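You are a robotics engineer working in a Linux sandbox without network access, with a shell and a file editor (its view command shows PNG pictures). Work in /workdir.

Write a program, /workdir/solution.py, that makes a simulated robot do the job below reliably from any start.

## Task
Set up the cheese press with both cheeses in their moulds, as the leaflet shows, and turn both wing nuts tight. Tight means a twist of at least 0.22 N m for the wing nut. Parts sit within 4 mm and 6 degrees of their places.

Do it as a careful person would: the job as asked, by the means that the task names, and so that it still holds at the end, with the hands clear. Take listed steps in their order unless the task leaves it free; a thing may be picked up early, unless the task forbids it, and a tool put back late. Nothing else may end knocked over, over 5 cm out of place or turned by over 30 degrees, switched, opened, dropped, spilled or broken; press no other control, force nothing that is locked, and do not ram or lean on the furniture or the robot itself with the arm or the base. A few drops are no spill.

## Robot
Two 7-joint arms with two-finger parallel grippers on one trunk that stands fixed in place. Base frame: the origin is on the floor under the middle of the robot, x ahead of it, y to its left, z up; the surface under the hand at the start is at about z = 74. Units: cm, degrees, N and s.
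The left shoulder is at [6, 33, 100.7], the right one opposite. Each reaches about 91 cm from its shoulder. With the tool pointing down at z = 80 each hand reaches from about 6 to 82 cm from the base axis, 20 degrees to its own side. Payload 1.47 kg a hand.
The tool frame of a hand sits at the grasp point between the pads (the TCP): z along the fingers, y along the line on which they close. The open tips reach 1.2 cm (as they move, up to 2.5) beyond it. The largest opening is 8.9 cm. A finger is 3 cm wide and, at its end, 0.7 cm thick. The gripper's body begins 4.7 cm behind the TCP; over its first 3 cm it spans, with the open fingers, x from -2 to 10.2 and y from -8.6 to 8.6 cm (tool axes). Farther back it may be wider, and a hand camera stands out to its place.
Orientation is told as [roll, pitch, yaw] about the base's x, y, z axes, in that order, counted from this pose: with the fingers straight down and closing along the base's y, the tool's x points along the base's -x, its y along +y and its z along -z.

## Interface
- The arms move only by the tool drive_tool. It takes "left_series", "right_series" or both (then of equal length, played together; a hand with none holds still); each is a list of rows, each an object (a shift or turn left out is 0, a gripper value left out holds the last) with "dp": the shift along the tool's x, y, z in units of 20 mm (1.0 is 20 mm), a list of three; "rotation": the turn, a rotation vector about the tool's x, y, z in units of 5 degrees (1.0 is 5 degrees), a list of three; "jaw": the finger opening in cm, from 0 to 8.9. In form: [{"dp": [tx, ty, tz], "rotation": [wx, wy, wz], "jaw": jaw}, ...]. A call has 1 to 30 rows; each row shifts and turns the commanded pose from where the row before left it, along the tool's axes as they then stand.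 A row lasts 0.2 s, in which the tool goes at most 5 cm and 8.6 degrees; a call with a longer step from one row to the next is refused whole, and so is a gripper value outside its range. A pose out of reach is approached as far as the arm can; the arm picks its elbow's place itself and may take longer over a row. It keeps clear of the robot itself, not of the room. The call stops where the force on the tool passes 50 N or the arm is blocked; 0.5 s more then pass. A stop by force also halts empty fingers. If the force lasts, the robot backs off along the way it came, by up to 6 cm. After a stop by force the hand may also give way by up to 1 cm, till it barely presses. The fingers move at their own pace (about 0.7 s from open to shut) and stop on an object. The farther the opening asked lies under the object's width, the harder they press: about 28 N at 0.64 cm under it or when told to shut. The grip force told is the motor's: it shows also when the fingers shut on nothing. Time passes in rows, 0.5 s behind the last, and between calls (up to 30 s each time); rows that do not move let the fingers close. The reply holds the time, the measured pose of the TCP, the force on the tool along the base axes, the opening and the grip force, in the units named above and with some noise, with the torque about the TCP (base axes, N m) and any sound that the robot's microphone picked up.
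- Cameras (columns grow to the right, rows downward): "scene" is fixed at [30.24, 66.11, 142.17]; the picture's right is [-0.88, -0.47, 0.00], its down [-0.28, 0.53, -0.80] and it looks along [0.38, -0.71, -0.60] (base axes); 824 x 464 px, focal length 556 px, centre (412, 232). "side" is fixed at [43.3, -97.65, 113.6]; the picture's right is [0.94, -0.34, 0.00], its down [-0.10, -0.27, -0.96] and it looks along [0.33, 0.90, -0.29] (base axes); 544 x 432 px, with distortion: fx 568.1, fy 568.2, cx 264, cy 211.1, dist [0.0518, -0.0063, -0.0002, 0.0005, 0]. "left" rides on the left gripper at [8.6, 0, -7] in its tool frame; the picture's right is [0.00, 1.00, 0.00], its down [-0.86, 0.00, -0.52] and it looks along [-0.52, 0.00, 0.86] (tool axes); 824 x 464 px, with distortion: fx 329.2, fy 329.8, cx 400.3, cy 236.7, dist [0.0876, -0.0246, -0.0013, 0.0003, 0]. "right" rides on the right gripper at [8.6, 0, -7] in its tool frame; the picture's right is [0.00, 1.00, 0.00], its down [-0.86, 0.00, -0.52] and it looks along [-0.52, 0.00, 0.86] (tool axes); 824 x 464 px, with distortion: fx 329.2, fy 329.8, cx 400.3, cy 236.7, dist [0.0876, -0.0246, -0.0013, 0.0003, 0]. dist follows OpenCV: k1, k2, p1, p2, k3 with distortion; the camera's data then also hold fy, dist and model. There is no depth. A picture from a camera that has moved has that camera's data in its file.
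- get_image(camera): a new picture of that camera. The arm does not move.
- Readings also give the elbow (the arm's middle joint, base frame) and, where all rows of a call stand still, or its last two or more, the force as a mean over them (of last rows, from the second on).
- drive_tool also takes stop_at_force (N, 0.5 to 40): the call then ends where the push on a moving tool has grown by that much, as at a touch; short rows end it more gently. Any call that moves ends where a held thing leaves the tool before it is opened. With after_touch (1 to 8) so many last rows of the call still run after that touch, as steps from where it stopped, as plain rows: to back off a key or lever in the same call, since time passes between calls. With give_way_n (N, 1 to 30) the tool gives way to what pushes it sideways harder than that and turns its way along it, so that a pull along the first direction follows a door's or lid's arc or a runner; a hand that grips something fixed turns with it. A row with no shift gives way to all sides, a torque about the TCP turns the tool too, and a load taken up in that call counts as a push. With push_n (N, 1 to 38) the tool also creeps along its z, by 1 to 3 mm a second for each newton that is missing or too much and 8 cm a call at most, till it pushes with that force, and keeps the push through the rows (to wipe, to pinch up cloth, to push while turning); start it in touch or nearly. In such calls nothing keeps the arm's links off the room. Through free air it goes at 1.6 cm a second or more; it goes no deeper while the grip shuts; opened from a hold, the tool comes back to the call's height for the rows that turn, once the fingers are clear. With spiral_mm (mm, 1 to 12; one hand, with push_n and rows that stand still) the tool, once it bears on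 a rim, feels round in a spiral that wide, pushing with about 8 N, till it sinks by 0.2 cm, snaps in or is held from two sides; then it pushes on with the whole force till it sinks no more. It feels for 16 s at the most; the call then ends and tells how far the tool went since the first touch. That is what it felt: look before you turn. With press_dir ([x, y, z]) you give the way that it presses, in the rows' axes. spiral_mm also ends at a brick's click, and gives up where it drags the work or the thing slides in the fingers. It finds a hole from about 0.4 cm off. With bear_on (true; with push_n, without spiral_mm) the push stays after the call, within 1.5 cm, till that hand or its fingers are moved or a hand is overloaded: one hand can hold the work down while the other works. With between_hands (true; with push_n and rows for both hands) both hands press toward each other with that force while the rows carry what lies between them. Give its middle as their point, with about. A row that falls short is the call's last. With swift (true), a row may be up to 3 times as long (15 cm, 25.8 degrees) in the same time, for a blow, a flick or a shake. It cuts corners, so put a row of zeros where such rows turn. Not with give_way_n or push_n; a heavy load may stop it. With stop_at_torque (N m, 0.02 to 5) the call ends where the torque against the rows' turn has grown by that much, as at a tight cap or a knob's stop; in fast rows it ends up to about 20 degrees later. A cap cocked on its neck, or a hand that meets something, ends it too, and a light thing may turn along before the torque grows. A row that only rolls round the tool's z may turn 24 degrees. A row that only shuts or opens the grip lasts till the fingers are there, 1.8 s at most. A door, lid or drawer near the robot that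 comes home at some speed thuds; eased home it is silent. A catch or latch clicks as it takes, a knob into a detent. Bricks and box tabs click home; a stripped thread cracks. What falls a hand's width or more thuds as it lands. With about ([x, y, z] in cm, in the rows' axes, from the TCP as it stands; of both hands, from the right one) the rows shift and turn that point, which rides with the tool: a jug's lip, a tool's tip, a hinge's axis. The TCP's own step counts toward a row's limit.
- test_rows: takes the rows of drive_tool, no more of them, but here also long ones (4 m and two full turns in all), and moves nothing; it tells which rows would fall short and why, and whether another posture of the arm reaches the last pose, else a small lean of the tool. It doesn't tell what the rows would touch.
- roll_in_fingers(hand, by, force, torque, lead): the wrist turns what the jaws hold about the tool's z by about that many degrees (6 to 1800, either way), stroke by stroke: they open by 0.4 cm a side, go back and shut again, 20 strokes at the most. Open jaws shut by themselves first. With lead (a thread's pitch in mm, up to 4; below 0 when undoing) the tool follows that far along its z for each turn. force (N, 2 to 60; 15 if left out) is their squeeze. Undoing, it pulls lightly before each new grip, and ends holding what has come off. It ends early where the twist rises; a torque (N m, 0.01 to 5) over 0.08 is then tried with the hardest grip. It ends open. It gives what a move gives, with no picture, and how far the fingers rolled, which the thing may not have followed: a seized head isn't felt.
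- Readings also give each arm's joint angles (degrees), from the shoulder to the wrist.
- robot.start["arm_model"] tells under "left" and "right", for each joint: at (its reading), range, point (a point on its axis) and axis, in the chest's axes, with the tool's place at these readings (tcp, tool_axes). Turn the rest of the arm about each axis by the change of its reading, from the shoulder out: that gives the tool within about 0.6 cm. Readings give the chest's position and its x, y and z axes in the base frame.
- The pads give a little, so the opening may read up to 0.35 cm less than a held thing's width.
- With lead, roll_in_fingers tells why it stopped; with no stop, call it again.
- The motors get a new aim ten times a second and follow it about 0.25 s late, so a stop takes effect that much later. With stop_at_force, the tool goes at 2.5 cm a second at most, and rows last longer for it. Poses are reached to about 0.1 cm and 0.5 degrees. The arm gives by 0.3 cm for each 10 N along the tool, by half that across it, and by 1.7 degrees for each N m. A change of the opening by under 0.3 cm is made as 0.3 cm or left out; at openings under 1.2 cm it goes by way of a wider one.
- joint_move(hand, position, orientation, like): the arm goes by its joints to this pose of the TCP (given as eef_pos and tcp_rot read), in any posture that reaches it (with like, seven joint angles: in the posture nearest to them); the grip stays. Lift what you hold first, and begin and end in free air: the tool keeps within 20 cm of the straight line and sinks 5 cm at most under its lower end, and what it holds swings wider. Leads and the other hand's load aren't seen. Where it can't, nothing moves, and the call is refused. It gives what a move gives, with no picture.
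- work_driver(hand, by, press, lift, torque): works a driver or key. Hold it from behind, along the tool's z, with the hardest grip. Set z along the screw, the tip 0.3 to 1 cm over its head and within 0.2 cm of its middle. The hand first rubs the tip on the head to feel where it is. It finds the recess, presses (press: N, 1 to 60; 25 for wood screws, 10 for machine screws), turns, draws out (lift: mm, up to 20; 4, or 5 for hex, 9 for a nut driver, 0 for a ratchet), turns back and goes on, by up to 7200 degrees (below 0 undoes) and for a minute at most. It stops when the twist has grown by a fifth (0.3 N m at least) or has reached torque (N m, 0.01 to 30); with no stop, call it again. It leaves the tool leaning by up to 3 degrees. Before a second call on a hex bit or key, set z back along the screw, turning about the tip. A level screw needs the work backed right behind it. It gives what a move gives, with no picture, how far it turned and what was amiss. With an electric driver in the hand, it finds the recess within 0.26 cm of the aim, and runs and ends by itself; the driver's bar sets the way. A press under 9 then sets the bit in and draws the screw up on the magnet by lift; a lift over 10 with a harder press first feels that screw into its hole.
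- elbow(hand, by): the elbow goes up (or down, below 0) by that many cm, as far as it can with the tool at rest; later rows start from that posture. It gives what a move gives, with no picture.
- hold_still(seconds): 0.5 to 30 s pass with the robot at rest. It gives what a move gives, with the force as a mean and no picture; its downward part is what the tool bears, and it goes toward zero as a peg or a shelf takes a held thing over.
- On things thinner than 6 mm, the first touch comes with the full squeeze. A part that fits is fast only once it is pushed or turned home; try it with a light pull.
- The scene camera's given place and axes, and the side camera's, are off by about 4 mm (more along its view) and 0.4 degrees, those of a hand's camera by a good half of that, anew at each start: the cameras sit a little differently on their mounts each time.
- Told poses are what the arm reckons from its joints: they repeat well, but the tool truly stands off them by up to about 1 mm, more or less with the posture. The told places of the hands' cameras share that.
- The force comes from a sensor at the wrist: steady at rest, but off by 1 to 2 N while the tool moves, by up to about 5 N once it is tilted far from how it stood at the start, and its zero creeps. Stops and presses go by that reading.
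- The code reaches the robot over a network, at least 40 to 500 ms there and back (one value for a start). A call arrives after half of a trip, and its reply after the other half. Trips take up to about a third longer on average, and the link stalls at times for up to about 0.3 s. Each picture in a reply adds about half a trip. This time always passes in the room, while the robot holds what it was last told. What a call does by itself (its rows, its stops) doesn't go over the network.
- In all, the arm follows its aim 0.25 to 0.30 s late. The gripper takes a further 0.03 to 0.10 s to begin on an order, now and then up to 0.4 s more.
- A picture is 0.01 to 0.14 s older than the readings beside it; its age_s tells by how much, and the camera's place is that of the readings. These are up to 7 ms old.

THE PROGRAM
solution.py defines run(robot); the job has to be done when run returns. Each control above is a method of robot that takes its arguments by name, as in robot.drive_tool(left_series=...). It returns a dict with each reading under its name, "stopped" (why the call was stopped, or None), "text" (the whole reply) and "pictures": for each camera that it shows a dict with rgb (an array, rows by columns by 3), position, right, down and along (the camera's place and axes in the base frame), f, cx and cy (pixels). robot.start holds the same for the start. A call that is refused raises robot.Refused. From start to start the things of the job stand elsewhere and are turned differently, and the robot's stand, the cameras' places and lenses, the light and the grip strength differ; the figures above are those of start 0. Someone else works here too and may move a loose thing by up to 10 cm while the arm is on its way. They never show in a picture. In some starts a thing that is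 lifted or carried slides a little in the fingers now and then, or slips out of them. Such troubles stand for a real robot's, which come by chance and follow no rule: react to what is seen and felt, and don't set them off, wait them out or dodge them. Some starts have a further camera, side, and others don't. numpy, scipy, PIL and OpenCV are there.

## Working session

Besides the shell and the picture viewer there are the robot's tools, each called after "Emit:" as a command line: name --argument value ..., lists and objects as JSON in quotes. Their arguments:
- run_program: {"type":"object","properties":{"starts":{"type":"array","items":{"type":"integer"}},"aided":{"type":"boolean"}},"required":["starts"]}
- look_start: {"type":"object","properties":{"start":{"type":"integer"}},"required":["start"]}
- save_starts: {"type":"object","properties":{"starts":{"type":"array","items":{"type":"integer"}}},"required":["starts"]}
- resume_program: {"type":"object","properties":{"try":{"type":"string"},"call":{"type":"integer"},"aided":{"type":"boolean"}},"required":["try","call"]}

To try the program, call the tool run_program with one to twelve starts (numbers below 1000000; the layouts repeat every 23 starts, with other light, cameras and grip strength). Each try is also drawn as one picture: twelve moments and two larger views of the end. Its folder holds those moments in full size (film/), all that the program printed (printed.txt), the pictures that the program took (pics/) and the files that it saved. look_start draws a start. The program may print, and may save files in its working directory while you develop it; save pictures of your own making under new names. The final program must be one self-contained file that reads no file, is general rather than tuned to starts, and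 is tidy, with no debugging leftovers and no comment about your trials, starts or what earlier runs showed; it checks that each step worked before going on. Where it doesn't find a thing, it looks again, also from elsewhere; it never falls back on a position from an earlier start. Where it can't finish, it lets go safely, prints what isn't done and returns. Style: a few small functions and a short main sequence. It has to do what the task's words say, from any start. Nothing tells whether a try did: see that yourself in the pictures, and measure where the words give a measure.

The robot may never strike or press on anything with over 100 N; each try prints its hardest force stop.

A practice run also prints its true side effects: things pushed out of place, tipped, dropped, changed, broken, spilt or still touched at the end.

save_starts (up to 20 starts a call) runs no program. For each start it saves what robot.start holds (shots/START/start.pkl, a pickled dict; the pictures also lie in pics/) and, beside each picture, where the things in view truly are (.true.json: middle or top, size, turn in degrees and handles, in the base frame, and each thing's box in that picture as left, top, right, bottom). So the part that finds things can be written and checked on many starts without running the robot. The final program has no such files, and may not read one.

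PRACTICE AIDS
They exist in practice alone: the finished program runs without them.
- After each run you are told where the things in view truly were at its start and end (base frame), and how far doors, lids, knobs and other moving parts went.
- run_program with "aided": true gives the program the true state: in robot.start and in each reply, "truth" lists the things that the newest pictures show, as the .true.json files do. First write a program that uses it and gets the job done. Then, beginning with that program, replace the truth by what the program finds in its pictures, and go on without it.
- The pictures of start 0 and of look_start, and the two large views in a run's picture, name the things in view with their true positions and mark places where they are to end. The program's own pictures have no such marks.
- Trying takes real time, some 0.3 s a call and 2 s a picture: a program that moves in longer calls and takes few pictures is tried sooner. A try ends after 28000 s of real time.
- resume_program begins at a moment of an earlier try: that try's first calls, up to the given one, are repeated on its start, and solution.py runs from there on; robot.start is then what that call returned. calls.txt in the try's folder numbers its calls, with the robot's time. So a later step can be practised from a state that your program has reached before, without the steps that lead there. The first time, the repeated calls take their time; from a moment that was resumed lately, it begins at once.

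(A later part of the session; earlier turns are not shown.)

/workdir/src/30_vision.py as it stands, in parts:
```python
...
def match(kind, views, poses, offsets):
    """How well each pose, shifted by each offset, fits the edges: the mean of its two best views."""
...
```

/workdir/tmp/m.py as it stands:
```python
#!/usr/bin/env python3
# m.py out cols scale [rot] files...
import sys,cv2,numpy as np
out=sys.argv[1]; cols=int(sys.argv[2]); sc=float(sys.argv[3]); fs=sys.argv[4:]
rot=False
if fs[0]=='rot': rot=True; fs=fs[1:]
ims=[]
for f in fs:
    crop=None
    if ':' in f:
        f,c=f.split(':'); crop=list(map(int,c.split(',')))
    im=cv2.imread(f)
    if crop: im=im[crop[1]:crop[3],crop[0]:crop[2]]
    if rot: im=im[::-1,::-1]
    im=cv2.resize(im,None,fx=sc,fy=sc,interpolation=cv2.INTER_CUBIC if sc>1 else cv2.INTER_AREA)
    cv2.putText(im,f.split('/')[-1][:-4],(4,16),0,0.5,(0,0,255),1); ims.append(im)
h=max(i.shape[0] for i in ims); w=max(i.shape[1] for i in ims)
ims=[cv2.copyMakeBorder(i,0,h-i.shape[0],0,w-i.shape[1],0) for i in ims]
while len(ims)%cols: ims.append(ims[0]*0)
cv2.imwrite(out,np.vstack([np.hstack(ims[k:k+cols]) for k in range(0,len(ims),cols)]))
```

```bash
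cd /workdir && cat tmp/lay.txt | head -80; ls runs | head -50; ls pics | head
```

```text
0 True [ 30.24  66.11 142.17] [ 0.3799 -0.7075 -0.596 ] 556.3 (464, 824, 3) 329.2 (464, 824, 3) [45.53, 8.18, 103.54] [40.47, -22.41, 105.54] [0.01, -0.01, 100.69]
     cheese mould [73.0, 11.3, 77.7] [5.8, 5.8, 5.6] 93.0 0
     cheese mould [81.7, 26.1, 77.7] [5.8, 5.8, 5.6] -3.0 0
     cheese press parts b [65.5, -9.5, 74.4] [84.0, 34.0, 0.9] -90.0 0
     drain board [50.1, -3.7, 76.8] [17.6, 7.6, 3.8] -9.0 0
     follower [63.8, -30.8, 77.3] [5.0, 5.0, 4.8] -68.0 0
     follower [74.5, -29.5, 77.3] [5.0, 5.0, 4.8] -90.0 0
     press bar [77.5, -41.0, 75.7] [27.2, 3.2, 1.6] -17.0 0
     press bed [67.9, -11.1, 82.4] [27.4, 12.0, 15.1] 87.0 0
     small round cheese [63.1, 28.0, 76.7] [4.9, 4.9, 3.6] -120.0 0
     small round cheese [64.0, 11.5, 76.7] [4.9, 4.9, 3.6] -90.0 0
     wing nut [46.5, 6.9, 74.9] [4.6, 1.8, 2.4] -31.0 90
     wing nut [53.2, -24.6, 75.8] [4.6, 1.8, 2.4] 83.0 90
1 True [  7.67 100.9  158.58] [ 0.3894 -0.736  -0.5538] 637.4 (464, 824, 3) 329.2 (464, 824, 3) [37.59, 11.0, 107.82] [42.95, -17.19, 104.15] [0.0, -0.01, 100.7]
     cheese mould [67.7, 22.2, 77.7] [5.8, 5.8, 5.6] 50.0 0
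     cheese mould [71.6, 36.5, 77.7] [5.8, 5.8, 5.6] 169.0 0
     cheese press parts b [60.5, 0.5, 74.4] [84.0, 34.0, 0.9] -90.0 0
     drain board [44.7, -0.9, 76.8] [17.6, 7.6, 3.8] 111.0 0
     follower [60.0, -19.5, 77.3] [5.0, 5.0, 4.8] -90.0 0
     follower [72.5, -18.5, 77.3] [5.0, 5.0, 4.8] 73.0 0
     press bar [66.0, -34.9, 75.7] [27.2, 3.2, 1.6] 154.0 0
     press bed [64.0, 0.5, 82.4] [27.4, 12.0, 15.1] -90.0 0
     small round cheese [59.0, 21.5, 76.7] [4.9, 4.9, 3.6] -90.0 0
     small round cheese [59.0, 38.2, 76.7] [4.9, 4.9, 3.6] -76.0 0
     wing nut [42.3, -16.1, 75.0] [4.6, 1.8, 2.4] -72.0 131
     wing nut [51.0, 33.5, 75.8] [4.6, 1.8, 2.4] -142.0 90
2 True [ 79.77 -65.75 164.68] [-0.1978  0.6019 -0.7737] 367.4 (464, 824, 3) 329.2 (464, 824, 3) [37.53, 57.71, 107.0] [42.2, -19.11, 108.72] [0.01, -0.0, 100.69]
     cheese mould [72.7, 33.5, 77.7] [5.8, 5.8, 5.6] -141.0 0
     cheese mould [73.7, 17.2, 77.7] [5.8, 5.8, 5.6] -90.0 0
     cheese press parts b [64.7, -3.8, 74.4] [84.0, 34.0, 0.9] -90.0 0
     drain board [49.5, -6.8, 76.8] [17.6, 7.6, 3.8] -78.0 0
     follower [64.1, -23.8, 77.3] [5.0, 5.0, 4.8] -90.0 0
     follower [77.0, -21.7, 77.3] [5.0, 5.0, 4.8] 97.0 0
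     press bar [75.6, -34.9, 75.7] [27.2, 3.2, 1.6] -154.0 0
     press bed [68.2, -3.8, 82.4] [27.4, 12.0, 15.1] -90.0 0
     small round cheese [63.2, 17.2, 76.7] [4.9, 4.9, 3.6] -90.0 0
     small round cheese [75.7, 24.6, 76.7] [4.9, 4.9, 3.6] 94.0 0
     wing nut [54.0, -20.0, 75.8] [4.6, 1.8, 2.4] 77.0 90
     wing nut [55.6, 12.3, 75.8] [4.6, 1.8, 2.4] 72.0 90
3 True [ 15.91 -83.62 137.25] [ 0.5063  0.6624 -0.5521] 598.0 (464, 824, 3) 329.2 (464, 824, 3) [48.5, 10.83, 100.89] [40.87, -28.43, 110.5] [-0.01, 0.0, 100.71]
     cheese mould [69.8, 10.6, 77.7] [5.8, 5.8, 5.6] 77.0 0
     cheese mould [78.2, 22.3, 77.4] [5.8, 5.8, 5.6] 149.0 14
     cheese press parts b [58.7, -10.3, 74.4] [84.0, 34.0, 0.9] -92.0 0
     drain board [45.4, -3.7, 76.8] [17.6, 7.6, 3.8] -155.0 0
     follower [57.5, -30.3, 77.3] [5.0, 5.0, 4.8] -92.0 0
     follower [69.3, -30.3, 77.3] [5.0, 5.0, 4.8] -71.0 0
     press bar [63.5, -46.9, 75.7] [27.2, 3.2, 1.6] -32.0 0
     press bed [62.2, -10.4, 82.4] [27.4, 12.0, 15.1] -92.0 0
     small round cheese [61.0, 19.9, 76.7] [4.9, 4.9, 3.6] 76.0 0
     small round cheese [61.5, 8.0, 76.7] [4.9, 4.9, 3.6] 90.0 0
     wing nut [49.8, -31.5, 75.8] [4.6, 1.8, 2.4] 102.0 90
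     wing nut [52.7, 13.7, 75.8] [4.6, 1.8, 2.4] -122.0 90
4 True [ 99.75  49.03 149.32] [-0.4955 -0.5548 -0.6683] 497.1 (464, 824, 3) 329.2 (464, 824, 3) [38.06, 9.18, 109.14] [35.82, -29.35, 109.59] [-0.01, -0.01, 100.69]
     cheese mould [67.2, 10.0, 77.7] [5.8, 5.8, 5.6] -56.0 0
     cheese mould [75.1, 21.4, 77.7] [5.8, 5.8, 5.6] -95.0 0
     cheese press parts b [59.2, -9.8, 74.4] [84.0, 34.0, 0.9] -89.0 0
     drain board [45.0, -5.5, 76.8] [17.6, 7.6, 3.8] 17.0 0
     follower [59.1, -29.9, 77.3] [5.0, 5.0, 4.8] -89.0 0
     follower [70.1, -29.8, 77.3] [5.0, 5.0, 4.8] -35.0 0
     press bar [59.0, -49.0, 75.7] [27.2, 3.2, 1.6] 134.0 0
     press bed [62.7, -9.8, 82.4] [27.4, 12.0, 15.1] -89.0 0
     small round cheese [58.4, 10.8, 76.7] [4.9, 4.9, 3.6] -73.0 0
     small round cheese [66.8, 28.2, 76.7] [4.9, 4.9, 3.6] 14.0 0
     wing nut [40.7, -33.2, 74.9] [4.6, 1.8, 2.4] -148.0 90
     wing nut [46.4, 17.4, 75.8] [4.6, 1.8, 2.4] -147.0 90
5 True [120.04  34.44 179.7 ] [-0.559  -0.1669 -0.8122] 590.4 (464, 824, 3) 329.2 (464, 824, 3) [45.66, 66.01, 108.76] [42.18, -19.02, 106.68] [0.02, -0.01, 100.7]
     cheese mould [72.9, 20.5, 77.7] [5.8, 5.8, 5.6] 52.0 0
     cheese mould [80.8, 29.6, 77.7] [5.8, 5.8, 5.6] -19.0 0
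     cheese press parts b [65.5, 0.5, 74.4] [84.0, 34.0, 0.9] -90.0 0
     drain board [48.1, 19.3, 76.8] [17.6, 7.6, 3.8] 9.0 5
     follower [65.0, -19.5, 77.3] [5.0, 5.0, 4.8] -90.0 0
     follower [75.1, -18.1, 77.3] [5.0, 5.0, 4.8] 46.0 0
     press bar [69.9, -38.2, 75.7] [27.2, 3.2, 1.6] -81.0 0
     press bed [69.0, 0.5, 82.4] [27.4, 12.0, 15.1] -90.0 0
     small round cheese [63.6, 19.8, 76.7] [4.9, 4.9, 3.6] -19.0 0
     small round cheese [64.0, 31.0, 76.7] [4.9, 4.9, 3.6] -90.0 0
     wing nut [55.3, -23.1, 75.8] [4.6, 1.8, 2.4] -45.0 90
     wing nut [58.6, 38.3, 75.8] [4.6, 1.8, 2.4] 18.0 90
6 True [136.03  28.73 160.11] [-0.7167 -0.1173 -0.6874] 637.4 (464, 824, 3) 329.2 (464, 824, 3) [34.11, 61.58, 110.61] [44.69, -11.96, 100.16] [0.0, -0.01, 100.71]
     cheese mould [74.5, 26.5, 77.7] [5.8, 5.8, 5.6] -90.0 0
003_start0
004_start0
005_start0
006_start0
007_start0
008_start0
009_start1
009_start15
010_start10
010_start12
010_start14
010_start17
010_start19
010_start20
010_start21
010_start3
010_start4
010_start5
010_start6
```

View /workdir/start0/pics/000_scene.png

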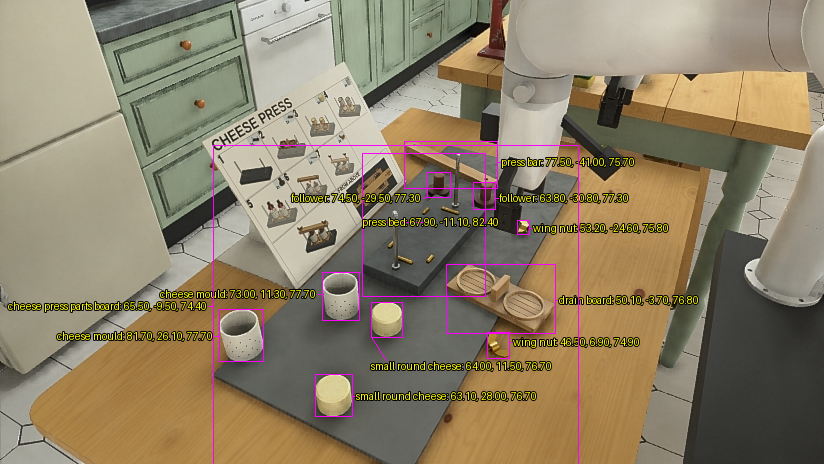

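```bash
cd /workdir && python3 - <<'E'
import re
cur=None
for l in open('tmp/lay.txt'):
    if not l.startswith(' '):
        print('\n'+l.split()[0],end=': '); continue
    m=re.match(r'\s+(.*?) \[(.*?)\] \[(.*?)\] (\S+) (\S+)',l)
    n={'cheese mould':'M','cheese press parts b':'S','drain board':'D','follower':'F','press bar':'Bar','press bed':'Bed','small round cheese':'C','wing nut':'N'}[m[1]]
    p=[float(x) for x in m[2].split(',')]
    print('%s(%.0f,%.0f%s%s)'%(n,p[0],p[1],'' if n in 'MFC' else ',y%.0f'%float(m[4]),'' if m[5]=='0' else ',t'+m[5]),end=' ')
E
echo; cat dev/base1.py | head -80; ls runs/008_start0 runs/007_start0; cat runs/008_start0/printed.txt | head -60
```

```text
0: M(73,11) M(82,26) S(66,-10,y-90) D(50,-4,y-9) F(64,-31) F(74,-30) Bar(78,-41,y-17) Bed(68,-11,y87) C(63,28) C(64,12) N(46,7,y-31,t90) N(53,-25,y83,t90) 
1: M(68,22) M(72,36) S(60,0,y-90) D(45,-1,y111) F(60,-20) F(72,-18) Bar(66,-35,y154) Bed(64,0,y-90) C(59,22) C(59,38) N(42,-16,y-72,t131) N(51,34,y-142,t90) 
2: M(73,34) M(74,17) S(65,-4,y-90) D(50,-7,y-78) F(64,-24) F(77,-22) Bar(76,-35,y-154) Bed(68,-4,y-90) C(63,17) C(76,25) N(54,-20,y77,t90) N(56,12,y72,t90) 
3: M(70,11) M(78,22,t14) S(59,-10,y-92) D(45,-4,y-155) F(58,-30) F(69,-30) Bar(64,-47,y-32) Bed(62,-10,y-92) C(61,20) C(62,8) N(50,-32,y102,t90) N(53,14,y-122,t90) 
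4: M(67,10) M(75,21) S(59,-10,y-89) D(45,-6,y17) F(59,-30) F(70,-30) Bar(59,-49,y134) Bed(63,-10,y-89) C(58,11) C(67,28) N(41,-33,y-148,t90) N(46,17,y-147,t90) 
5: M(73,20) M(81,30) S(66,0,y-90) D(48,19,y9,t5) F(65,-20) F(75,-18) Bar(70,-38,y-81) Bed(69,0,y-90) C(64,20) C(64,31) N(55,-23,y-45,t90) N(59,38,y18,t90) 
6: M(74,26) M(84,34,t15) S(66,6,y-90) D(51,-3,y167) F(63,-16) F(74,-14) Bar(70,-27,y-8) Bed(69,6,y-90) C(64,26) C(73,39) N(49,-15,y-24,t90) N(52,16,y-59,t90) 
7: M(70,22) M(76,34) S(60,0,y-90) D(45,0,y37) F(60,-20) F(70,-20) Bar(62,-28,y9) Bed(64,0,y-90) C(60,19) C(62,33) N(40,-13,y-179,t90) N(53,26,y-164,t90) 
8: M(69,40) M(73,25) S(60,4,y-91) D(46,5,y-2) F(61,-16) F(68,-16) Bar(60,-34,y150) Bed(63,4,y-91) C(58,24) C(60,41) N(54,40,y-117,t90) N(55,-13,y-3,t90) 
9: M(66,10) M(75,22) S(60,-9,y-89) D(46,-10,y72) F(60,-29) F(69,-29) Bar(62,-43,y173) Bed(64,-9,y-89) C(58,28) C(58,12) N(40,15,y179,t90) N(45,-24,y-112,t90) 
10: M(68,21) M(74,38) S(60,-0,y-90) D(48,27,y-79) F(59,-20) F(71,-19) Bar(64,-34,y-163) Bed(63,-0,y-90) C(58,21) C(66,35) 
import numpy as np, cv2, pickle
from scipy.spatial.transform import Rotation as Rot
DOWN=np.diag([-1.,1.,-1.])
def rpy(r,p,y): return Rot.from_euler('xyz',[r,p,y],degrees=True).as_matrix()@DOWN
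def to_rpy(R): return Rot.from_matrix(R@DOWN).as_euler('xyz',degrees=True)
def turn(axis,deg): return cv2.Rodrigues(np.radians(deg)*np.asarray(axis,float))[0]
X,Y,Z=np.eye(3)
def T(az,t,spin=0): return turn(Z,az)@turn(Y,-t)@turn(Z,180+spin)@DOWN
class Kin:
    def __init__(s,model,chest):
        s.at=np.array(model['at']); s.lim=np.array(model['range']); s.pt=np.array(model['point'])+chest
        s.ax=np.array(model['axis']); s.ax/=np.linalg.norm(s.ax,axis=1)[:,None]
        s.tcp=np.array(model['tcp'])+chest; s.R=np.array(model['tool_axes']).T
    def fk(s,q):
        R=np.eye(3); t=np.zeros(3); P=[];A=[]
        for p,a,d in zip(s.pt,s.ax,q-s.at):
            P.append(R@p+t); A.append(R@a); Q=turn(a,d); t=t+R@(p-Q@p); R=R@Q
        return R@s.tcp+t,R@s.R,np.array(P),np.array(A)
    def ik(s,p,R,q0=None):
        if q0 is None:
            best=None
            side=-s.ax[0][2]; d=p-s.pt[0]; az=np.degrees(np.arctan2(d[1],d[0]))
            for j7 in (0,-120,120):
                q=s.ik(p,R,np.array([-side*az,15,0,100,0,50,j7],float))
                if q is not None and (best is None or abs(q[2])+abs(q[4])<abs(best[2])+abs(best[4])): best=q
            return best
        q=q0.copy()
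        for it in range(60):
            pp,RR,P,A=s.fk(q)
            e=np.r_[p-pp,20*cv2.Rodrigues(R@RR.T)[0].ravel()]
            if np.linalg.norm(e)<0.02: return q
            J=np.vstack([np.cross(A,pp-P).T,20*A.T])*np.array([1,1,.3,1,1,1,1])
            dq=np.degrees(J.T@np.linalg.solve(J@J.T+np.eye(6)*1.0,e))*np.array([1,1,.3,1,1,1,1])
            q=q+dq*min(1,25/abs(dq).max()); q=np.clip(q,s.lim[:,0]+3,s.lim[:,1]-3); q[3]=max(q[3],27)
        return None
class Bot:
    def __init__(s,robot):
        s.r=robot; s.last=robot.start
        s.kin={h:Kin(robot.start['arm_model'][h],np.array(robot.start['chest position'])) for h in('left','right')}
    def pose(s,h):
        return np.array(s.last[h+'_eef_pos'],float), rpy(*s.last[h+'_tcp_rot'])
    def rows(s,h,p,R,step=4.5,astep=8.0,jaw=None):
        p0,R0=s.pose(h)
        if R is None: R=R0
        rv=Rot.from_matrix(R0.T@R).as_rotvec()
        n=max(1,int(np.ceil(max(np.linalg.norm(p-p0)/step,np.degrees(np.linalg.norm(rv))/astep))))
        out=[]
        for i in range(n):
            Ri=R0@Rot.from_rotvec(rv*i/n).as_matrix()
            row={'dp':list(map(float,Ri.T@(p-p0)/n/2)),'rotation':list(map(float,np.degrees(rv)/n/5))}
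            if jaw is not None: row['jaw']=jaw
            out.append(row)
        return out
    def move(s,h,p,R=None,step=4.5,astep=8.0,jaw=None,**kw):
        rows=s.rows(h,np.array(p,float),R,step,astep,jaw)
        for i in range(0,len(rows),30):
            s.last=s.r.drive_tool(**{h+'_series':rows[i:i+30]},**kw)
            if s.last['stopped']: print('STOP',s.last['stopped']); break
        return s.last
    def go(s,h,p,R):
        p=np.array(p,float); q=s.kin[h].ik(p,R)
        if q is None: print('no ik',h,p,to_rpy(R)); return False
        try: s.last=s.r.joint_move(hand=h,position=list(map(float,p)),orientation=list(map(float,to_rpy(R))),like=list(map(float,q)))
        except s.r.Refused as e: print('refused',h,p,to_rpy(R).round(),q.round(),e); return False
        pp,RR=s.pose(h)
        print('go',h,s.last['time'],(pp-p).round(2),np.degrees(cv2.Rodrigues(RR@R.T)[0].ravel()).round(1),q.round(),s.last[h+'_joint angles'],s.last['stopped'])
        return True
    def jaw(s,h,j):
        s.last=s.r.drive_tool(**{h+'_series':[{'jaw':j}]}); return s.last
    def pic(s,cam):
        r=s.r.get_image(camera=cam); return r['pictures'][cam]
runs/007_start0:
calls.txt
film
film.png
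pics
printed.txt
solution.py

runs/008_start0:
calls.txt
film
film.png
printed.txt
solution.py
start 42.6 [67.35, -22.65, 92.16] [0.1, 0.0, 69.9] 1.79 [-1.4, -0.3, 4.7] [0.01, 0.14, 0.01] [([67.3, -22.7, 90.6], 71.0, 0)] 119.6 []
dict_keys(['stopped', 'text', 'time', 'left_eef_pos', 'left_tcp_rot', 'left_contact_force', 'left_mean force', 'left_ft_torque', 'left_finger_gap', 'left_grasp_force', 'left_joint angles', 'left_elbow', 'right_eef_pos', 'right_tcp_rot', 'right_contact_force', 'right_mean force', 'right_ft_torque', 'right_finger_gap', 'right_grasp_force', 'right_joint angles', 'right_elbow', "right joints allow a turn about the tool's z of", 'chest position', 'chest axes', 'truth', 'pictures', 'arm_model'])
open 44.4 [67.35, -22.65, 92.16] [0.2, 0.0, 69.9] 5.62 [0.5, -0.3, 0.0] [0.04, 0.08, 0.01] [([67.3, -22.7, 90.6], 71.0, 0)] 119.6 []
back 46.9 [67.33, -22.67, 91.9] [0.3, 0.0, -110.0] 5.62 [0.1, -0.5, -0.3] [0.07, 0.02, 0.0] [([67.3, -22.7, 90.6], 71.0, 0)] -49.9 []
shut 48.2 [67.33, -22.66, 91.87] [0.3, 0.0, -110.1] 1.79 [0.7, -0.5, -0.2] [0.05, 0.04, -0.01] [([67.3, -22.7, 90.6], 71.0, 0)] -49.9 []
turn 49.4 [67.31, -22.63, 91.86] [0.2, 0.1, -155.0] 1.79 [-1.7, -0.2, 3.3] [-0.02, 0.07, 0.03] [([67.3, -22.7, 90.5], 26.0, 0)] -7.9 []
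turn 50.6 [67.3, -22.6, 91.82] [-0.3, 0.0, 160.0] 1.79 [-2.4, 0.2, 3.3] [0.09, 0.06, 0.03] [([67.3, -22.7, 90.5], -18.0, 0)] 34.0 []
turn 51.8 [67.33, -22.57, 91.8] [0.0, -0.2, 115.0] 1.79 [-1.1, 1.4, 2.5] [0.03, 0.04, 0.0] [([67.3, -22.7, 90.5], -63.0, 0)] 76.3 []
turn 53.0 [67.35, -22.57, 91.78] [-0.2, -0.3, 69.8] 1.79 [0.8, 3.3, 2.1] [0.06, 0.06, 0.03] [([67.3, -22.7, 90.5], -108.0, 0)] 118.9 []
shut 57.9 [67.35, -22.64, 91.69] [0.1, -0.1, -109.9] 1.79 [-0.1, -0.8, 0.2] [0.12, 0.04, 0.0] [([67.3, -22.7, 90.5], -108.0, 0)] -50.7 []
turn 59.1 [67.34, -22.63, 91.67] [0.0, 0.0, -155.1] 1.79 [-1.5, -0.2, 3.0] [-0.06, 0.07, 0.04] [([67.3, -22.7, 90.5], -153.0, 0)] -8.5 []
turn 60.3 [67.34, -22.61, 91.66] [0.0, 0.0, 159.9] 1.79 [-2.5, 0.8, 2.9] [0.02, 0.04, 0.04] [([67.3, -22.7, 90.5], 162.0, 0)] 33.7 []
turn 61.5 [67.35, -22.6, 91.64] [-0.1, -0.1, 115.0] 1.79 [-2.0, 1.0, 3.2] [-0.02, 0.11, 0.04] [([67.3, -22.7, 90.4], 117.0, 0)] 75.8 []
turn 62.7 [67.36, -22.6, 91.61] [0.0, -0.2, 70.0] 1.79 [-1.0, 1.4, 1.9] [0.06, 0.04, 0.03] [([67.3, -22.7, 90.4], 72.0, 0)] 118.0 []
shut 67.0 [67.29, -22.7, 91.54] [0.0, 0.0, -110.0] 2.18 [-0.1, 0.0, -0.2] [-0.01, -0.01, 0.0] [([67.3, -22.7, 90.4], 72.0, 0)] -52.1 []
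fork 69.5 [67.37, -22.68, 91.46] [-0.2, 0.1, 70.0] 2.22 [0.1, -0.1, -0.1] [0.03, 0.06, 0.02] [([67.3, -22.7, 90.4], -80.0, 0)] 117.7 []
shut 73.8 [67.37, -22.67, 91.48] [0.1, 0.0, -109.9] 2.18 [-0.1, 0.0, 0.0] [0.01, 0.01, 0.0] [([67.3, -22.7, 90.4], -80.0, 0)] -51.6 []
fork 76.1 [67.37, -22.7, 91.44] [-0.1, 0.0, 69.9] 2.22 [0.1, -0.1, 0.2] [0.04, 0.05, 0.03] [([67.3, -22.7, 90.3], 100.0, 0)] 118.2 []
shut 80.8 [67.38, -22.69, 91.46] [0.1, 0.0, -109.9] 2.22 [-0.3, -0.1, -0.1] [0.02, 0.04, 0.0] [([67.3, -22.7, 90.3], 100.0, 0)] -52.1 []
fork 83.1 [67.37, -22.69, 91.42] [-0.1, -0.1, 69.7] 2.26 [-0.1, 0.4, -0.2] [-0.01, 0.07, 0.03] [([67.3, -22.7, 90.3], -80.0, 0)] 117.9 []
shut 87.5 [67.37, -22.67, 91.44] [0.1, 0.0, -109.8] 2.15 [0.4, -0.4, 0.2] [0.07, 0.04, 0.01] [([67.3, -22.7, 90.3], -80.0, 0)] -51.8 []
fork 89.9 [67.37, -22.71, 91.46] [-0.1, -0.2, 70.1] 2.18 [0.3, -0.6, 0.0] [-0.04, 0.04, 0.03] [([67.3, -22.7, 90.2], 100.0, 0)] 117.1 []
shut 94.2 [67.36, -22.64, 91.43] [0.1, 0.0, -110.0] 2.18 [0.6, 0.0, -0.3] [-0.01, 0.07, 0.01] [([67.3, -22.7, 90.2], 100.0, 0)] -51.8 []
fork 96.5 [67.37, -22.68, 91.45] [-0.1, -0.1, 70.0] 2.18 [-0.6, -0.5, -0.1] [0.04, 0.01, 0.03] [([67.3, -22.7, 90.1], -80.0, 0)] 117.9 []
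shut 101.2 [67.37, -22.66, 91.44] [0.0, 0.0, -109.9] 2.18 [-0.3, -0.1, 0.2] [0.0, 0.02, 0.0] [([67.3, -22.7, 90.1], -80.0, 0)] -52.2 []
fork 104.1 [67.36, -22.67, 91.47] [-0.1, -0.2, 70.1] 2.22 [0.0, 0.3, -0.5] [-0.02, 0.05, 0.02] [([67.3, -22.7, 90.1], 100.0, 0)] 117.3 []
shut 108.3 [67.35, -22.68, 91.49] [0.2, 0.0, -110.0] 2.22 [0.6, 0.0, 0.4] [-0.02, 0.02, 0.01] [([67.3, -22.7, 90.1], 100.0, 0)] -51.8 []
fork 110.7 [67.37, -22.69, 91.45] [-0.1, -0.1, 69.9] 2.22 [0.9, -0.7, 0.2] [-0.01, 0.02, 0.03] [([67.3, -22.7, 90.0], -80.0, 0)] 118.2 []
shut 114.7 [67.37, -22.68, 91.51] [0.0, 0.0, -109.8] 2.22 [0.5, 0.2, 0.4] [-0.04, 0.03, 0.01] [([67.3, -22.7, 90.0], -80.0, 0)] -52.2 []
fork 117.0 [67.39, -22.72, 91.48] [0.0, -0.1, 69.8] 2.26 [0.6, 0.3, -0.5] [-0.01, 0.04, 0.04] [([67.3, -22.7, 89.9], 100.0, 0)] 117.8 []
shut 121.2 [67.38, -22.67, 91.53] [0.2, 0.0, -109.9] 2.15 [0.1, 0.3, 0.2] [-0.03, 0.07, 0.0] [([67.3, -22.7, 89.9], 99.0, 0)] -51.6 []
fork 123.5 [67.38, -22.68, 91.49] [0.0, -0.1, 69.7] 2.18 [-0.5, -0.1, 0.2] [0.01, 0.07, 0.04] [([67.3, -22.7, 89.9], -81.0, 0)] 117.6 []
shut 127.7 [67.38, -22.68, 91.44] [0.0, -0.1, -110.0] 2.18 [0.6, 0.1, 0.3] [-0.01, 0.1, 0.0] [([67.3, -22.7, 89.9], -81.0, 0)] -51.9 []
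fork 130.4 [67.37, -22.67, 91.47] [-0.1, 0.2, 69.8] 2.18 [0.0, 0.0, -0.5] [0.05, 0.02, 0.04] [([67.3, -22.7, 89.8], 100.0, 0)] 118.1 []
shut 134.7 [67.35, -22.71, 91.5] [0.1, -0.1, -110.0] 2.18 [0.8, -0.2, -0.4] [0.01, 0.0, 0.02] [([67.3, -22.7, 89.8], 100.0, 0)] -51.5 []
fork 135.9 [67.23, -22.39, 91.47] [-0.2, 0.0, -136.9] 2.22 [-1.9, 3.5, 0.0] [0.13, 0.11, 0.04] [([66.5, -23.1, 89.8], 66.0, 0)] -26.4 ['stopped in row 3 (right hand): the torque grew by the amount asked; the commanded pose is ']Traceback (most recent call last):
  File "<stdin>", line 7, in <module>
TypeError: 'NoneType' object is not subscriptable
```

```bash
cd /workdir && python3 - <<'E'
import re
cur=None
k=-1
for l in open('tmp/lay.txt'):
    if not l.startswith(' '):
        k=int(l.split()[0])
        if k>=10: print('\n'+l.split()[0],end=': ')
        continue
    if k<10: continue
    m=re.match(r'\s+(.*?) \[(.*?)\] \[(.*?)\] (\S+) (\S+)',l)
    if not m: print('??',l.strip(),end=' '); continue
    n={'cheese mould':'M','cheese press parts b':'S','drain board':'D','follower':'F','press bar':'Bar','press bed':'Bed','small round cheese':'C','wing nut':'N'}[m[1]]
    p=[float(x) for x in m[2].split(',')]
    print('%s(%.0f,%.0f%s%s)'%(n,p[0],p[1],'' if n in 'MFC' else ',y%.0f'%float(m[4]),'' if m[5]=='0' else ',t'+m[5]),end=' ')
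E
echo; tail -n +80 runs/008_start0/solution.py | head -70; echo ------; tail -n +80 runs/007_start0/solution.py | head -70
```

```text
10: M(68,21) M(74,38) S(60,-0,y-90) D(48,27,y-79) F(59,-20) F(71,-19) Bar(64,-34,y-163) Bed(63,-0,y-90) C(58,21) C(66,35) ?? sponge [53.5, -65.5, 89.6] None None None N(41,-10,y135,t90) N(43,-22,y-31,t90) 
11: M(73,16) M(76,26) S(60,-4,y-90) D(44,-6,y120) F(62,-25) F(70,-24) Bar(67,-38,y165) Bed(61,-4,y-84) C(59,16) C(61,32) N(46,9,y-119,t90) N(46,-23,y-104,t90) 
12: M(68,34) M(68,14) S(60,-4,y-90) D(47,6,y-174) F(58,-23) F(71,-26) Bar(60,-34,y0) Bed(64,-4,y-90) C(59,16) C(78,27,t24) N(41,-22,y-14,t90) N(42,20,y12,t90) 
13: M(73,35) M(74,22) S(66,0,y-90) 
    show('start'); print(robot.start.keys())
    rows([{'jaw':5.6}]); show('open')
    rows([{'rotation':[0,0,-4.5]}]*8); show('back')
    for k in range(14):
        rows([{'jaw':0 if k<2 else 2.2}]); show('shut')
        if k<2:
            for i in range(4): rows([{'rotation':[0,0,4.5]}]*2,push_n=3); show('turn')
        else:
            rows([{'rotation':[0,0,4.5]}]*8,stop_at_torque=.2); show('fork')
            if b.last['stopped']: break
        rows([{'jaw':5.6}]+[{'rotation':[0,0,-4.5]}]*8)
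------
    def rows(rs,**kw): b.last=robot.drive_tool(right_series=rs,**kw)
    a=turn(Z,-7)@X; c=np.array([53.2,-24.6,75.8]); o=c-1.2*a
    R=frame(-Z,a)
    p=o+2.3*a+Z*(-.9+tip(6))
    b.go(h,[50,-25,100],R); b.jaw(h,6); b.go(h,p+5*Z,R); b.move(h,p+.3*Z,R); show('low')
    b.move(h,p-.6*Z,R,step=.1,stop_at_force=2); show('touch')
    b.move(h,b.pose(h)[0]+.3*Z,R); show('up'); b.pic(h)
    b.jaw(h,0); show('grip'); b.pic(h)
    if b.last[h+'_finger_gap']<4: return
    pg=b.pose(h)[0]; rel=R.T@(o-pg)
    b.move(h,pg+6*Z,R); show('lift'); b.pic(h)
    w=np.cross(Z,a); R2=turn(w,-68)@R
    spot=np.array([52,-25,74.9+.34]); p2=spot-R2@rel
    b.go(h,p2+6*Z,R2); show('turned'); b.pic(h)
    b.move(h,p2+.4*Z,R2); b.move(h,p2-.2*Z,R2,step=.1,stop_at_force=1.5); show('down'); print(p2); b.pic(h)
    b.jaw(h,6); show('open'); b.move(h,p2+10*Z,R2); show('away'); b.pic(h)
    n=nut()
    if n['tilt']>5: return
    R3=frame(-Z,-(turn(Z,n['yaw'] if n['yaw']>0 else n['yaw']+180)@X)); p3=np.r_[n['centre'][:2],74.9+.3+2.5]
    b.jaw(h,3.5); b.go(h,p3+10*Z,R3); b.pic(h); b.move(h,p3,R3); b.jaw(h,0); show('regrip'); b.pic(h)
    b.move(h,p3+20*Z,R3); 
    rod=np.array([67.34,-22.68,90]); R4=T(10,0,-120)
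    b.go(h,rod+Z*(2.8+1),R4); show('over'); b.pic(h)
    b.move(h,rod+Z*(2.8-1),R4,step=.1,stop_at_force=2); show('on'); b.pic(h)
    rows([{'dp':[0,0,0]}]*5,push_n=5); show('push')
    print(b.last[h+'_joint angles'])
    for k in range(8):
        rows([{'rotation':[0,0,-3]}]*2,push_n=5); show('back')
    for k in range(8):
        rows([{'rotation':[0,0,3]}]*2,push_n=5); show('turn')
    b.pic(h); b.jaw(h,5.6); show('open'); b.pic(h); b.pic('side')Traceback (most recent call last):
  File "<stdin>", line 12, in <module>
KeyError: 'coffee bean beaker'
```

```bash
cd /workdir && cat runs/007_start0/printed.txt | cut -c1-220 | head -40; ls runs/010_start3 runs/010_start3/pics | head -50; cat tmp/t7.py; cat tmp/leaf.py | head -40
```

```text
go right 4.0 [ 0.02  0.01 -0.05] [ 0.2  0.1 -0.2] [ 11.  -5.  -1. 117.  -0.  68.  17.] [12.1, -5.3, -1.8, 117.4, 0.0, 68.0, 17.4] None
go right 7.0 [0.01 0.   0.02] [ 0.2  0.2 -0.1] [ 10.  16.  -0. 123.   0.  41.  17.] [11.3, 16.0, -1.7, 123.0, 1.1, 41.2, 16.0] None
low 8.1 [54.3, -24.76, 77.23] [0.2, 0.1, 172.9] 6.01 0.1 [0.8, 0.1, 0.5] [-0.02, 0.1, 0.0] [([53.2, -24.6, 75.8], 83.0, 90)] []
STOP stopped in row 4 (right hand): the force on the tool changed by as much as was asked; the commanded pose now lies on the row's line, as far along as the tool got
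touch 9.6 [54.28, -24.75, 77.09] [0.2, 0.1, 172.9] 6.01 0.1 [0.4, -0.4, 0.5] [0.05, 0.05, 0.0] [([53.2, -24.7, 75.8], 83.0, 90)] ["stopped in row 4 (right hand): the force on the tool changed by as much as was asked; the
up 10.6 [54.26, -24.73, 77.39] [0.2, 0.1, 172.9] 6.01 0.0 [0.2, -0.1, 0.0] [0.03, 0.03, 0.0] [([53.2, -24.8, 75.8], 83.0, 90)] []
grip 12.8 [54.27, -24.78, 77.42] [-0.1, -0.1, 173.4] 4.52 27.3 [0.1, -0.3, 0.0] [0.05, -0.01, -0.01] [([53.2, -24.7, 75.8], 84.0, 90)] []
lift 14.3 [54.27, -24.79, 83.34] [-0.1, 0.2, 172.7] 4.52 27.5 [0.1, -0.1, -0.4] [0.01, 0.0, 0.0] [([53.2, -24.7, 81.7], 83.0, 90)] []
go right 18.4 [-0.05 -0.03 -0.  ] [-0.1  0.  -0.2] [ 19.  37.   9. 155.  33. -80.   2.] [19.6, 36.5, 7.9, 154.9, 32.9, -79.9, 2.1] None
turned 18.4 [51.3, -25.0, 83.96] [0.4, 68.0, 173.2] 4.52 27.7 [-0.6, -1.0, 0.6] [0.06, 0.13, 0.17] [([52.4, -25.2, 82.3], 98.0, 22)] []
STOP stopped in row 6 (right hand): the force on the tool changed by as much as was asked; the commanded pose now lies on the row's line, as far along as the tool got
down 21.8 [51.44, -24.93, 77.95] [-0.2, 68.1, 172.7] 4.52 27.8 [-0.4, -1.0, 1.5] [0.05, 0.18, 0.16] [([52.5, -25.1, 76.3], 98.0, 22)] ["stopped in row 6 (right hand): the force on the tool changed by as much as was asked
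[ 51.35248632 -24.96911584  77.96451432]
open 23.2 [51.44, -24.92, 77.95] [-0.3, 68.1, 172.7] 5.97 0.1 [-0.4, -0.8, 1.2] [0.04, 0.17, 0.14] [([52.0, -25.2, 76.1], 103.0, 0)] []
away 24.6 [51.34, -24.99, 87.99] [0.6, 67.7, 173.6] 5.97 0.1 [-0.5, -0.8, 0.6] [0.03, 0.1, 0.13] [([52.0, -25.2, 76.1], 103.0, 0)] []
go right 29.3 [ 0.02 -0.05  0.02] [ 0.  -0.2  0.2] [  9.   6.   1. 126.  -0.  48.  87.] [10.1, 5.9, -0.5, 125.7, 0.1, 48.2, 86.3] None
regrip 32.2 [51.9, -25.14, 77.67] [0.2, 0.0, 102.8] 1.79 28.0 [0.2, -0.1, 0.5] [0.03, 0.01, 0.0] [([51.8, -25.2, 76.1], 103.0, 0)] []
go right 36.0 [ 0.01 -0.02 -0.03] [ 0.   0.1 -0.1] [ 10.  31.   0.  79.   0.  70. 120.] [9.5, 31.6, 0.0, 78.4, 0.0, 70.1, 119.6] None
over 36.0 [67.35, -22.7, 93.77] [0.1, 0.0, 69.9] 1.79 27.9 [0.8, -0.1, -0.1] [0.02, 0.12, 0.0] [([67.3, -22.7, 92.2], 71.0, 1)] []
STOP stopped in row 18 (right hand): the force on the tool changed by as much as was asked; the commanded pose now lies on the row's line, as far along as the tool got
on 40.6 [67.36, -22.63, 92.19] [0.2, 0.0, 69.9] 1.79 28.0 [0.3, -0.1, 0.4] [0.05, 0.06, 0.0] [([67.3, -22.7, 90.6], 71.0, 0)] ["stopped in row 18 (right hand): the force on the tool changed by as much as was asked; the c
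push 42.6 [67.36, -22.63, 92.18] [0.1, 0.0, 69.9] 1.79 28.0 [-1.4, -0.3, 4.7] [0.01, 0.14, 0.01] [([67.3, -22.7, 90.6], 71.0, 0)] []
[9.6, 32.2, 0.0, 80.1, 0.1, 67.8, 119.6]
back 43.8 [67.34, -22.62, 92.07] [-0.1, 0.0, 98.2] 1.76 27.8 [-0.3, 2.4, 4.0] [-0.01, 0.05, -0.85] [([67.3, -22.7, 90.6], 74.0, 0)] []
back 44.9 [67.68, -23.74, 91.87] [-0.6, 0.8, 127.8] 2.85 28.1 [4.5, -9.6, 0.6] [0.02, -0.32, -0.75] [([67.4, -22.7, 90.6], 75.0, 0)] []
back 46.1 [67.78, -23.78, 91.78] [-0.4, 1.0, 158.9] 3.08 28.1 [6.9, -10.8, 2.3] [0.31, -0.25, -0.22] [([66.5, -22.6, 90.6], 73.0, 0)] []
back 47.5 [67.58, -22.71, 91.56] [0.4, 0.5, -174.0] 0.0 23.2 [1.5, -0.9, 0.6] [0.05, 0.06, 0.0] [([65.2, -22.7, 90.6], 68.0, 0)] ['stopped in row 2 (right hand): the held thing left the tool; the commanded pose is now th
back 48.6 [67.62, -22.92, 91.06] [0.4, 0.1, -144.1] 0.0 22.1 [0.5, -0.6, -0.1] [0.05, 0.08, 0.0] [([65.2, -22.7, 90.5], 53.0, 0)] []
back 49.7 [67.55, -22.74, 90.61] [0.5, 0.0, -113.8] 0.0 22.2 [0.4, -0.4, 0.0] [0.07, 0.05, 0.0] [([65.2, -22.7, 90.5], 52.0, 0)] []
back 50.9 [67.55, -22.69, 90.21] [0.3, -0.3, -83.9] 0.0 22.9 [-0.2, 0.2, -0.2] [0.0, -0.02, 0.01] [([65.2, -22.7, 90.5], 52.0, 0)] []
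back 52.0 [67.54, -22.87, 89.68] [0.0, -0.4, -54.0] 0.0 23.4 [0.7, -1.2, -0.5] [0.09, -0.04, 0.01] [([65.2, -22.7, 90.5], 53.0, 0)] []
turn 53.2 [67.6, -23.03, 89.44] [0.3, -0.3, -84.5] 0.0 22.9 [-0.2, -4.1, 2.2] [0.17, 0.02, 0.06] [([65.2, -22.7, 90.6], 60.0, 0)] []
turn 54.3 [67.6, -22.59, 89.16] [0.5, -0.3, -114.1] 0.0 22.6 [1.4, -0.2, 1.1] [-0.03, 0.08, 0.01] [([65.2, -22.7, 90.6], 84.0, 0)] []
turn 55.5 [67.72, -22.91, 89.17] [0.4, 0.5, -144.1] 0.0 22.3 [-0.5, -2.5, 6.8] [0.02, 0.13, 0.06] [([65.2, -22.7, 90.6], 86.0, 0)] []
turn 56.6 [67.64, -22.7, 88.83] [0.3, 0.3, -174.1] 0.0 22.4 [2.5, -0.5, 0.9] [0.03, 0.09, 0.0] [([65.2, -22.7, 90.6], 119.0, 0)] []
turn 57.8 [67.73, -22.93, 88.53] [-0.1, 0.5, 156.0] 0.0 23.1 [2.8, -2.0, 1.1] [0.02, 0.09, 0.03] [([65.2, -22.7, 90.6], 101.0, 0)] []
turn 58.9 [67.82, -23.47, 88.44] [-0.3, 0.3, 125.9] 0.0 22.6 [3.0, -8.5, 3.3] [0.23, 0.14, 0.17] [([65.2, -22.7, 90.5], 74.0, 0)] []
turn 60.0 [67.67, -23.61, 88.45] [-0.3, 0.1, 95.9] 0.0 22.5 [-2.6, -10.5, 6.6] [0.36, 0.11, 0.31] [([65.6, -21.7, 90.5], 47.0, 0)] []
turn 61.2 [67.48, -23.62, 88.44] [-0.4, -0.2, 65.9] 0.0 22.8 [-5.2, -10.8, 5.6] [0.48, 0.08, 0.28] [([66.6, -20.9, 90.5], 17.0, 0)] []
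open 63.4 [67.49, -24.11, 88.24] [-0.4, 0.0, 66.1] 5.58 0.2 [-1.0, -6.5, -0.9] [0.13, 0.06, 0.18] [([65.9, -20.9, 90.5], -50.0, 0)] []
runs/010_start3:
calls.txt
film
film.png
log.pkl
pics
printed.txt
solution.py

runs/010_start3/pics:
000_left.json
000_left.png
000_right.json
000_right.png
000_scene.json
000_scene.png
000_side.json
000_side.png
006_left.json
006_left.png
010_left.json
010_left.png
013_left.json
013_left.png
017_left.json
017_left.png
021_left.json
021_left.png
024_left.json
024_left.png
028_left.json
028_left.png
032_left.json
032_left.png
035_left.json
035_left.png
039_left.json
039_left.png
044_left.json
044_left.png
047_left.json
047_left.png
052_right.json
052_right.png
056_right.json
056_right.png
059_right.json
059_right.png
063_right.json
063_right.png
exec(open('dev/off.py').read())
ims=[]
for k in map(int,sys.argv[2:]):
    arms,V=load(k); M,P=pickle.load(open(f'tmp/cal_{k}.pkl','rb')); P=[Part(*p) for p in P]
    for s in arms: arms[s].mount=M[s]
    N=[v for v in V if v.tag=='nut']; groups={}
    for v in N:
        T=[t for t in v.rec['truth'] if t['name']=='wing nut']; i=np.argmin([norm(np.array(t['centre'][:2])-v.tool[:2,3]) for t in T]); groups.setdefault(i,[]).append(v)
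    for i,g in groups.items():
        t=[t for t in g[0].rec['truth'] if t['name']=='wing nut'][i]; c=np.array(t['centre'])+[.3,-.2,0]; c[2]=75.3
        poses=[shift(c)@turn(Z,y)@turn(X,p)@turn(Z,r)@shift(0,0,-1.2) for y in range(0,360,15) for p,r in((90,0),(90,17),(90,-17),(65,0),(125,0))]+[shift(c)@turn(Z,y)@shift(0,0,-1.2) for y in range(0,180,15)]
        row=[]
        for vs in (g[:1],g[:-1] if len(g)>2 else g):
            t0=time.time(); p=best_fit('wing nut',vs,poses,grid(.3,1,1,.9),P,6)
            print(k,len(vs),'%.1fs %.2f'%(time.time()-t0,p.support),err(p,vs[-1].rec['truth']),'tilt %.0f roll %.0f'%(p.tilt,90-angle(p.pose[:3,0],Z)),end=' || ')
        print()
        for v in (g+g)[:3]:
            a,b=v.project(apply(p.pose,Z*1.2)[None])[0].astype(int); im=cv2.copyMakeBorder(draw(v,[p],2),200,200,200,200,0); ims.append(im[2*b+200-100:2*b+200+100,2*a+200-100:2*a+200+100] if 0<a<824 and 0<b<464 else np.zeros((200,200,3),np.uint8))
while len(ims)%9: ims.append(ims[0]*0)
cv2.imwrite(sys.argv[1],np.vstack([np.hstack(ims[i:i+9]) for i in range(0,len(ims),9)]))
import sys; sys.path.insert(0,'tmp')
from cam import *
import json,glob,re
from scipy.optimize import least_squares
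s=pickle.load(open('shots/0/start.pkl','rb')); p=s['pictures']['scene']
uv=np.array([[203,141],[346,62],[406,186],[296,288]],float)
def corners(x):
    cx,cy,z0,w,h,lean,yaw=x
    up=np.array([np.sin(np.radians(lean)),0,np.cos(np.radians(lean))])*h
    P=np.array([[0,w/2,0]+up,[0,-w/2,0]+up,[0,-w/2,0],[0,w/2,0]])
    return P@turn(Z,yaw).T+[cx,cy,z0]
f=lambda x: np.r_[(proj(p,corners(x))-uv).ravel(),(x[2]-74.5)*5]
r=least_squares(f,[84,-10,74.5,36,30,30,0]); print(r.x.round(1),r.fun.round(1))
lay=open('tmp/lay.txt').read().split('\n'); ims=[]
slates={};k=-1
for l in lay:
    if l[:1].isdigit(): k=int(l.split()[0])
    m=re.search(r'parts b \[(.*?)\] \[.*?\] (\S+)',l)
    if m: slates[k]=(eval(m.group(1)),float(m.group(2)))
slates[15]=((65.5,-9.5,74.4),-90); slates[19]=((64.4,5.3,74.4),-91)
for k in range(23):
    s=pickle.load(open(f'shots/{k}/start.pkl','rb')); q=s['pictures']['scene']; im=q['rgb'][:,:,::-1].copy()
    c,y=slates[k]; x=r.x.copy(); x[0]+=c[0]-65.5; x[1]+=c[1]+9.5
    P=proj(q,corners(x)); cv2.polylines(im,[P.round().astype(np.int32)],True,(0,0,255),2)
    cv2.putText(im,str(k),(5,40),0,1.3,(0,0,255),3); ims.append(cv2.resize(im,None,fx=.48,fy=.48,interpolation=cv2.INTER_AREA))
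ims.append(ims[0]*0)
cv2.imwrite('tmp/a.png',np.vstack([np.hstack(ims[i:i+4]) for i in range(0,24,4)]))
```

```bash
cd /workdir && python3 - <<'E'
import re
k=-1
for l in open('tmp/lay.txt'):
    if not l.startswith(' '):
        k=int(l.split()[0])
        if k>=13: print('\n'+l.split()[0],end=': ')
        continue
    if k<13: continue
    m=re.match(r'\s+(.*?) \[(.*?)\] \[(.*?)\] (\S+) (\S+)',l)
    N={'cheese mould':'M','cheese press parts b':'S','drain board':'D','follower':'F','press bar':'Bar','press bed':'Bed','small round cheese':'C','wing nut':'N'}
    if not m or m[1] not in N: print('??',l.strip()[:40],end=' '); continue
    n=N[m[1]]
    p=[float(x) for x in m[2].split(',')]
    print('%s(%.0f,%.0f%s%s)'%(n,p[0],p[1],'' if n in 'MFC' else ',y%.0f'%float(m[4]),'' if m[5]=='0' else ',t'+m[5]),end=' ')
E
python3 tmp/m.py tmp/a.png 2 1 runs/010_start3/pics/006_left.png runs/010_start3/pics/017_left.png runs/010_start3/pics/021_left.png runs/010_start3/pics/052_right.png
```

```text
13: M(73,35) M(74,22) S(66,0,y-90) ?? coffee bean beaker [44.0, -75.0, 92.0] [ D(51,6,y89) F(66,-18) F(74,-20) Bar(74,-29,y-10) Bed(69,0,y-90) C(64,22) C(81,37) ?? sponge [58.5, -65.5, 89.6] None None Non N(46,19,y-124,t90) N(53,-24,y82,t90) 
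14: M(70,16) M(77,30) S(60,-4,y-90) D(44,-13,y166) F(58,-22) F(70,-24) Bar(59,-43,y103) Bed(67,-3,y-103) C(59,16) C(61,29) N(48,-3,y-179,t90) N(52,3,y148,t90) 
15: M(74,12) M(82,20) D(54,-13,y97) F(65,-30) F(74,-28) Bar(69,-38,y0) Bed(69,-10,y-90) C(64,12) C(66,19) N(45,-21,y-9,t90) N(48,10,y82,t83) 
16: M(64,30) M(72,17) S(66,-4,y-90) D(53,1,y-64) F(63,-24) F(76,-25) Bar(72,-38,y12) Bed(69,-4,y-90) C(64,16) C(77,34) N(45,-22,y159,t90) N(51,20,y114,t90) 
17: M(69,22) M(78,31,t16) S(60,1,y-91) ?? coffee bean beaker [39.0, -75.0, 92.0] [ D(46,-1,y92) F(59,-19) F(68,-20) Bar(66,-34,y-148) Bed(66,1,y104) C(59,22) C(61,36) ?? sponge [53.5, -65.5, 89.6] None None Non N(41,23,y130,t90) N(41,-13,y-13,t90) 
18: M(68,24) M(70,43) S(60,6,y-90) D(46,2,y-151) F(60,-16) F(68,-14) Bar(59,-29,y180) Bed(64,6,y-90) C(59,26) C(68,32) N(46,-19,y-114,t90) N(53,44,y-80,t90) 
19: M(72,44) M(77,24) D(54,6,y-91) F(64,-15) F(73,-15) Bar(65,-28,y0) Bed(68,5,y-91) C(63,26) C(71,35) N(46,-6,y-57,t90) N(55,35,y-177,t90) 
20: M(74,31) M(75,42) S(60,10,y-90) D(50,10,y-90) F(60,-10) F(69,-7) Bar(64,-27,y13) Bed(64,11,y-93) C(58,44) C(59,32) N(45,-11,y5,t90) N(54,-3,y105,t90) 
21: M(71,17) M(73,28) S(60,-4,y-90) D(41,-14,y-2,t5) F(60,-24) F(68,-24) Bar(66,-35,y-17) Bed(62,-5,y79) C(59,16) C(61,32) ?? sponge [53.5, -70.5, 89.6] None None Non N(40,12,y-86,t90) N(47,-29,y9,t90) 
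22: M(68,30) M(70,16) S(60,-4,y-90) D(48,-10,y-1) F(59,-24) F(70,-24) Bar(64,-43,y108) Bed(64,-4,y-90) C(58,31) C(58,14) N(41,-20,y67,t90) N(48,10,y92,t90) 
```

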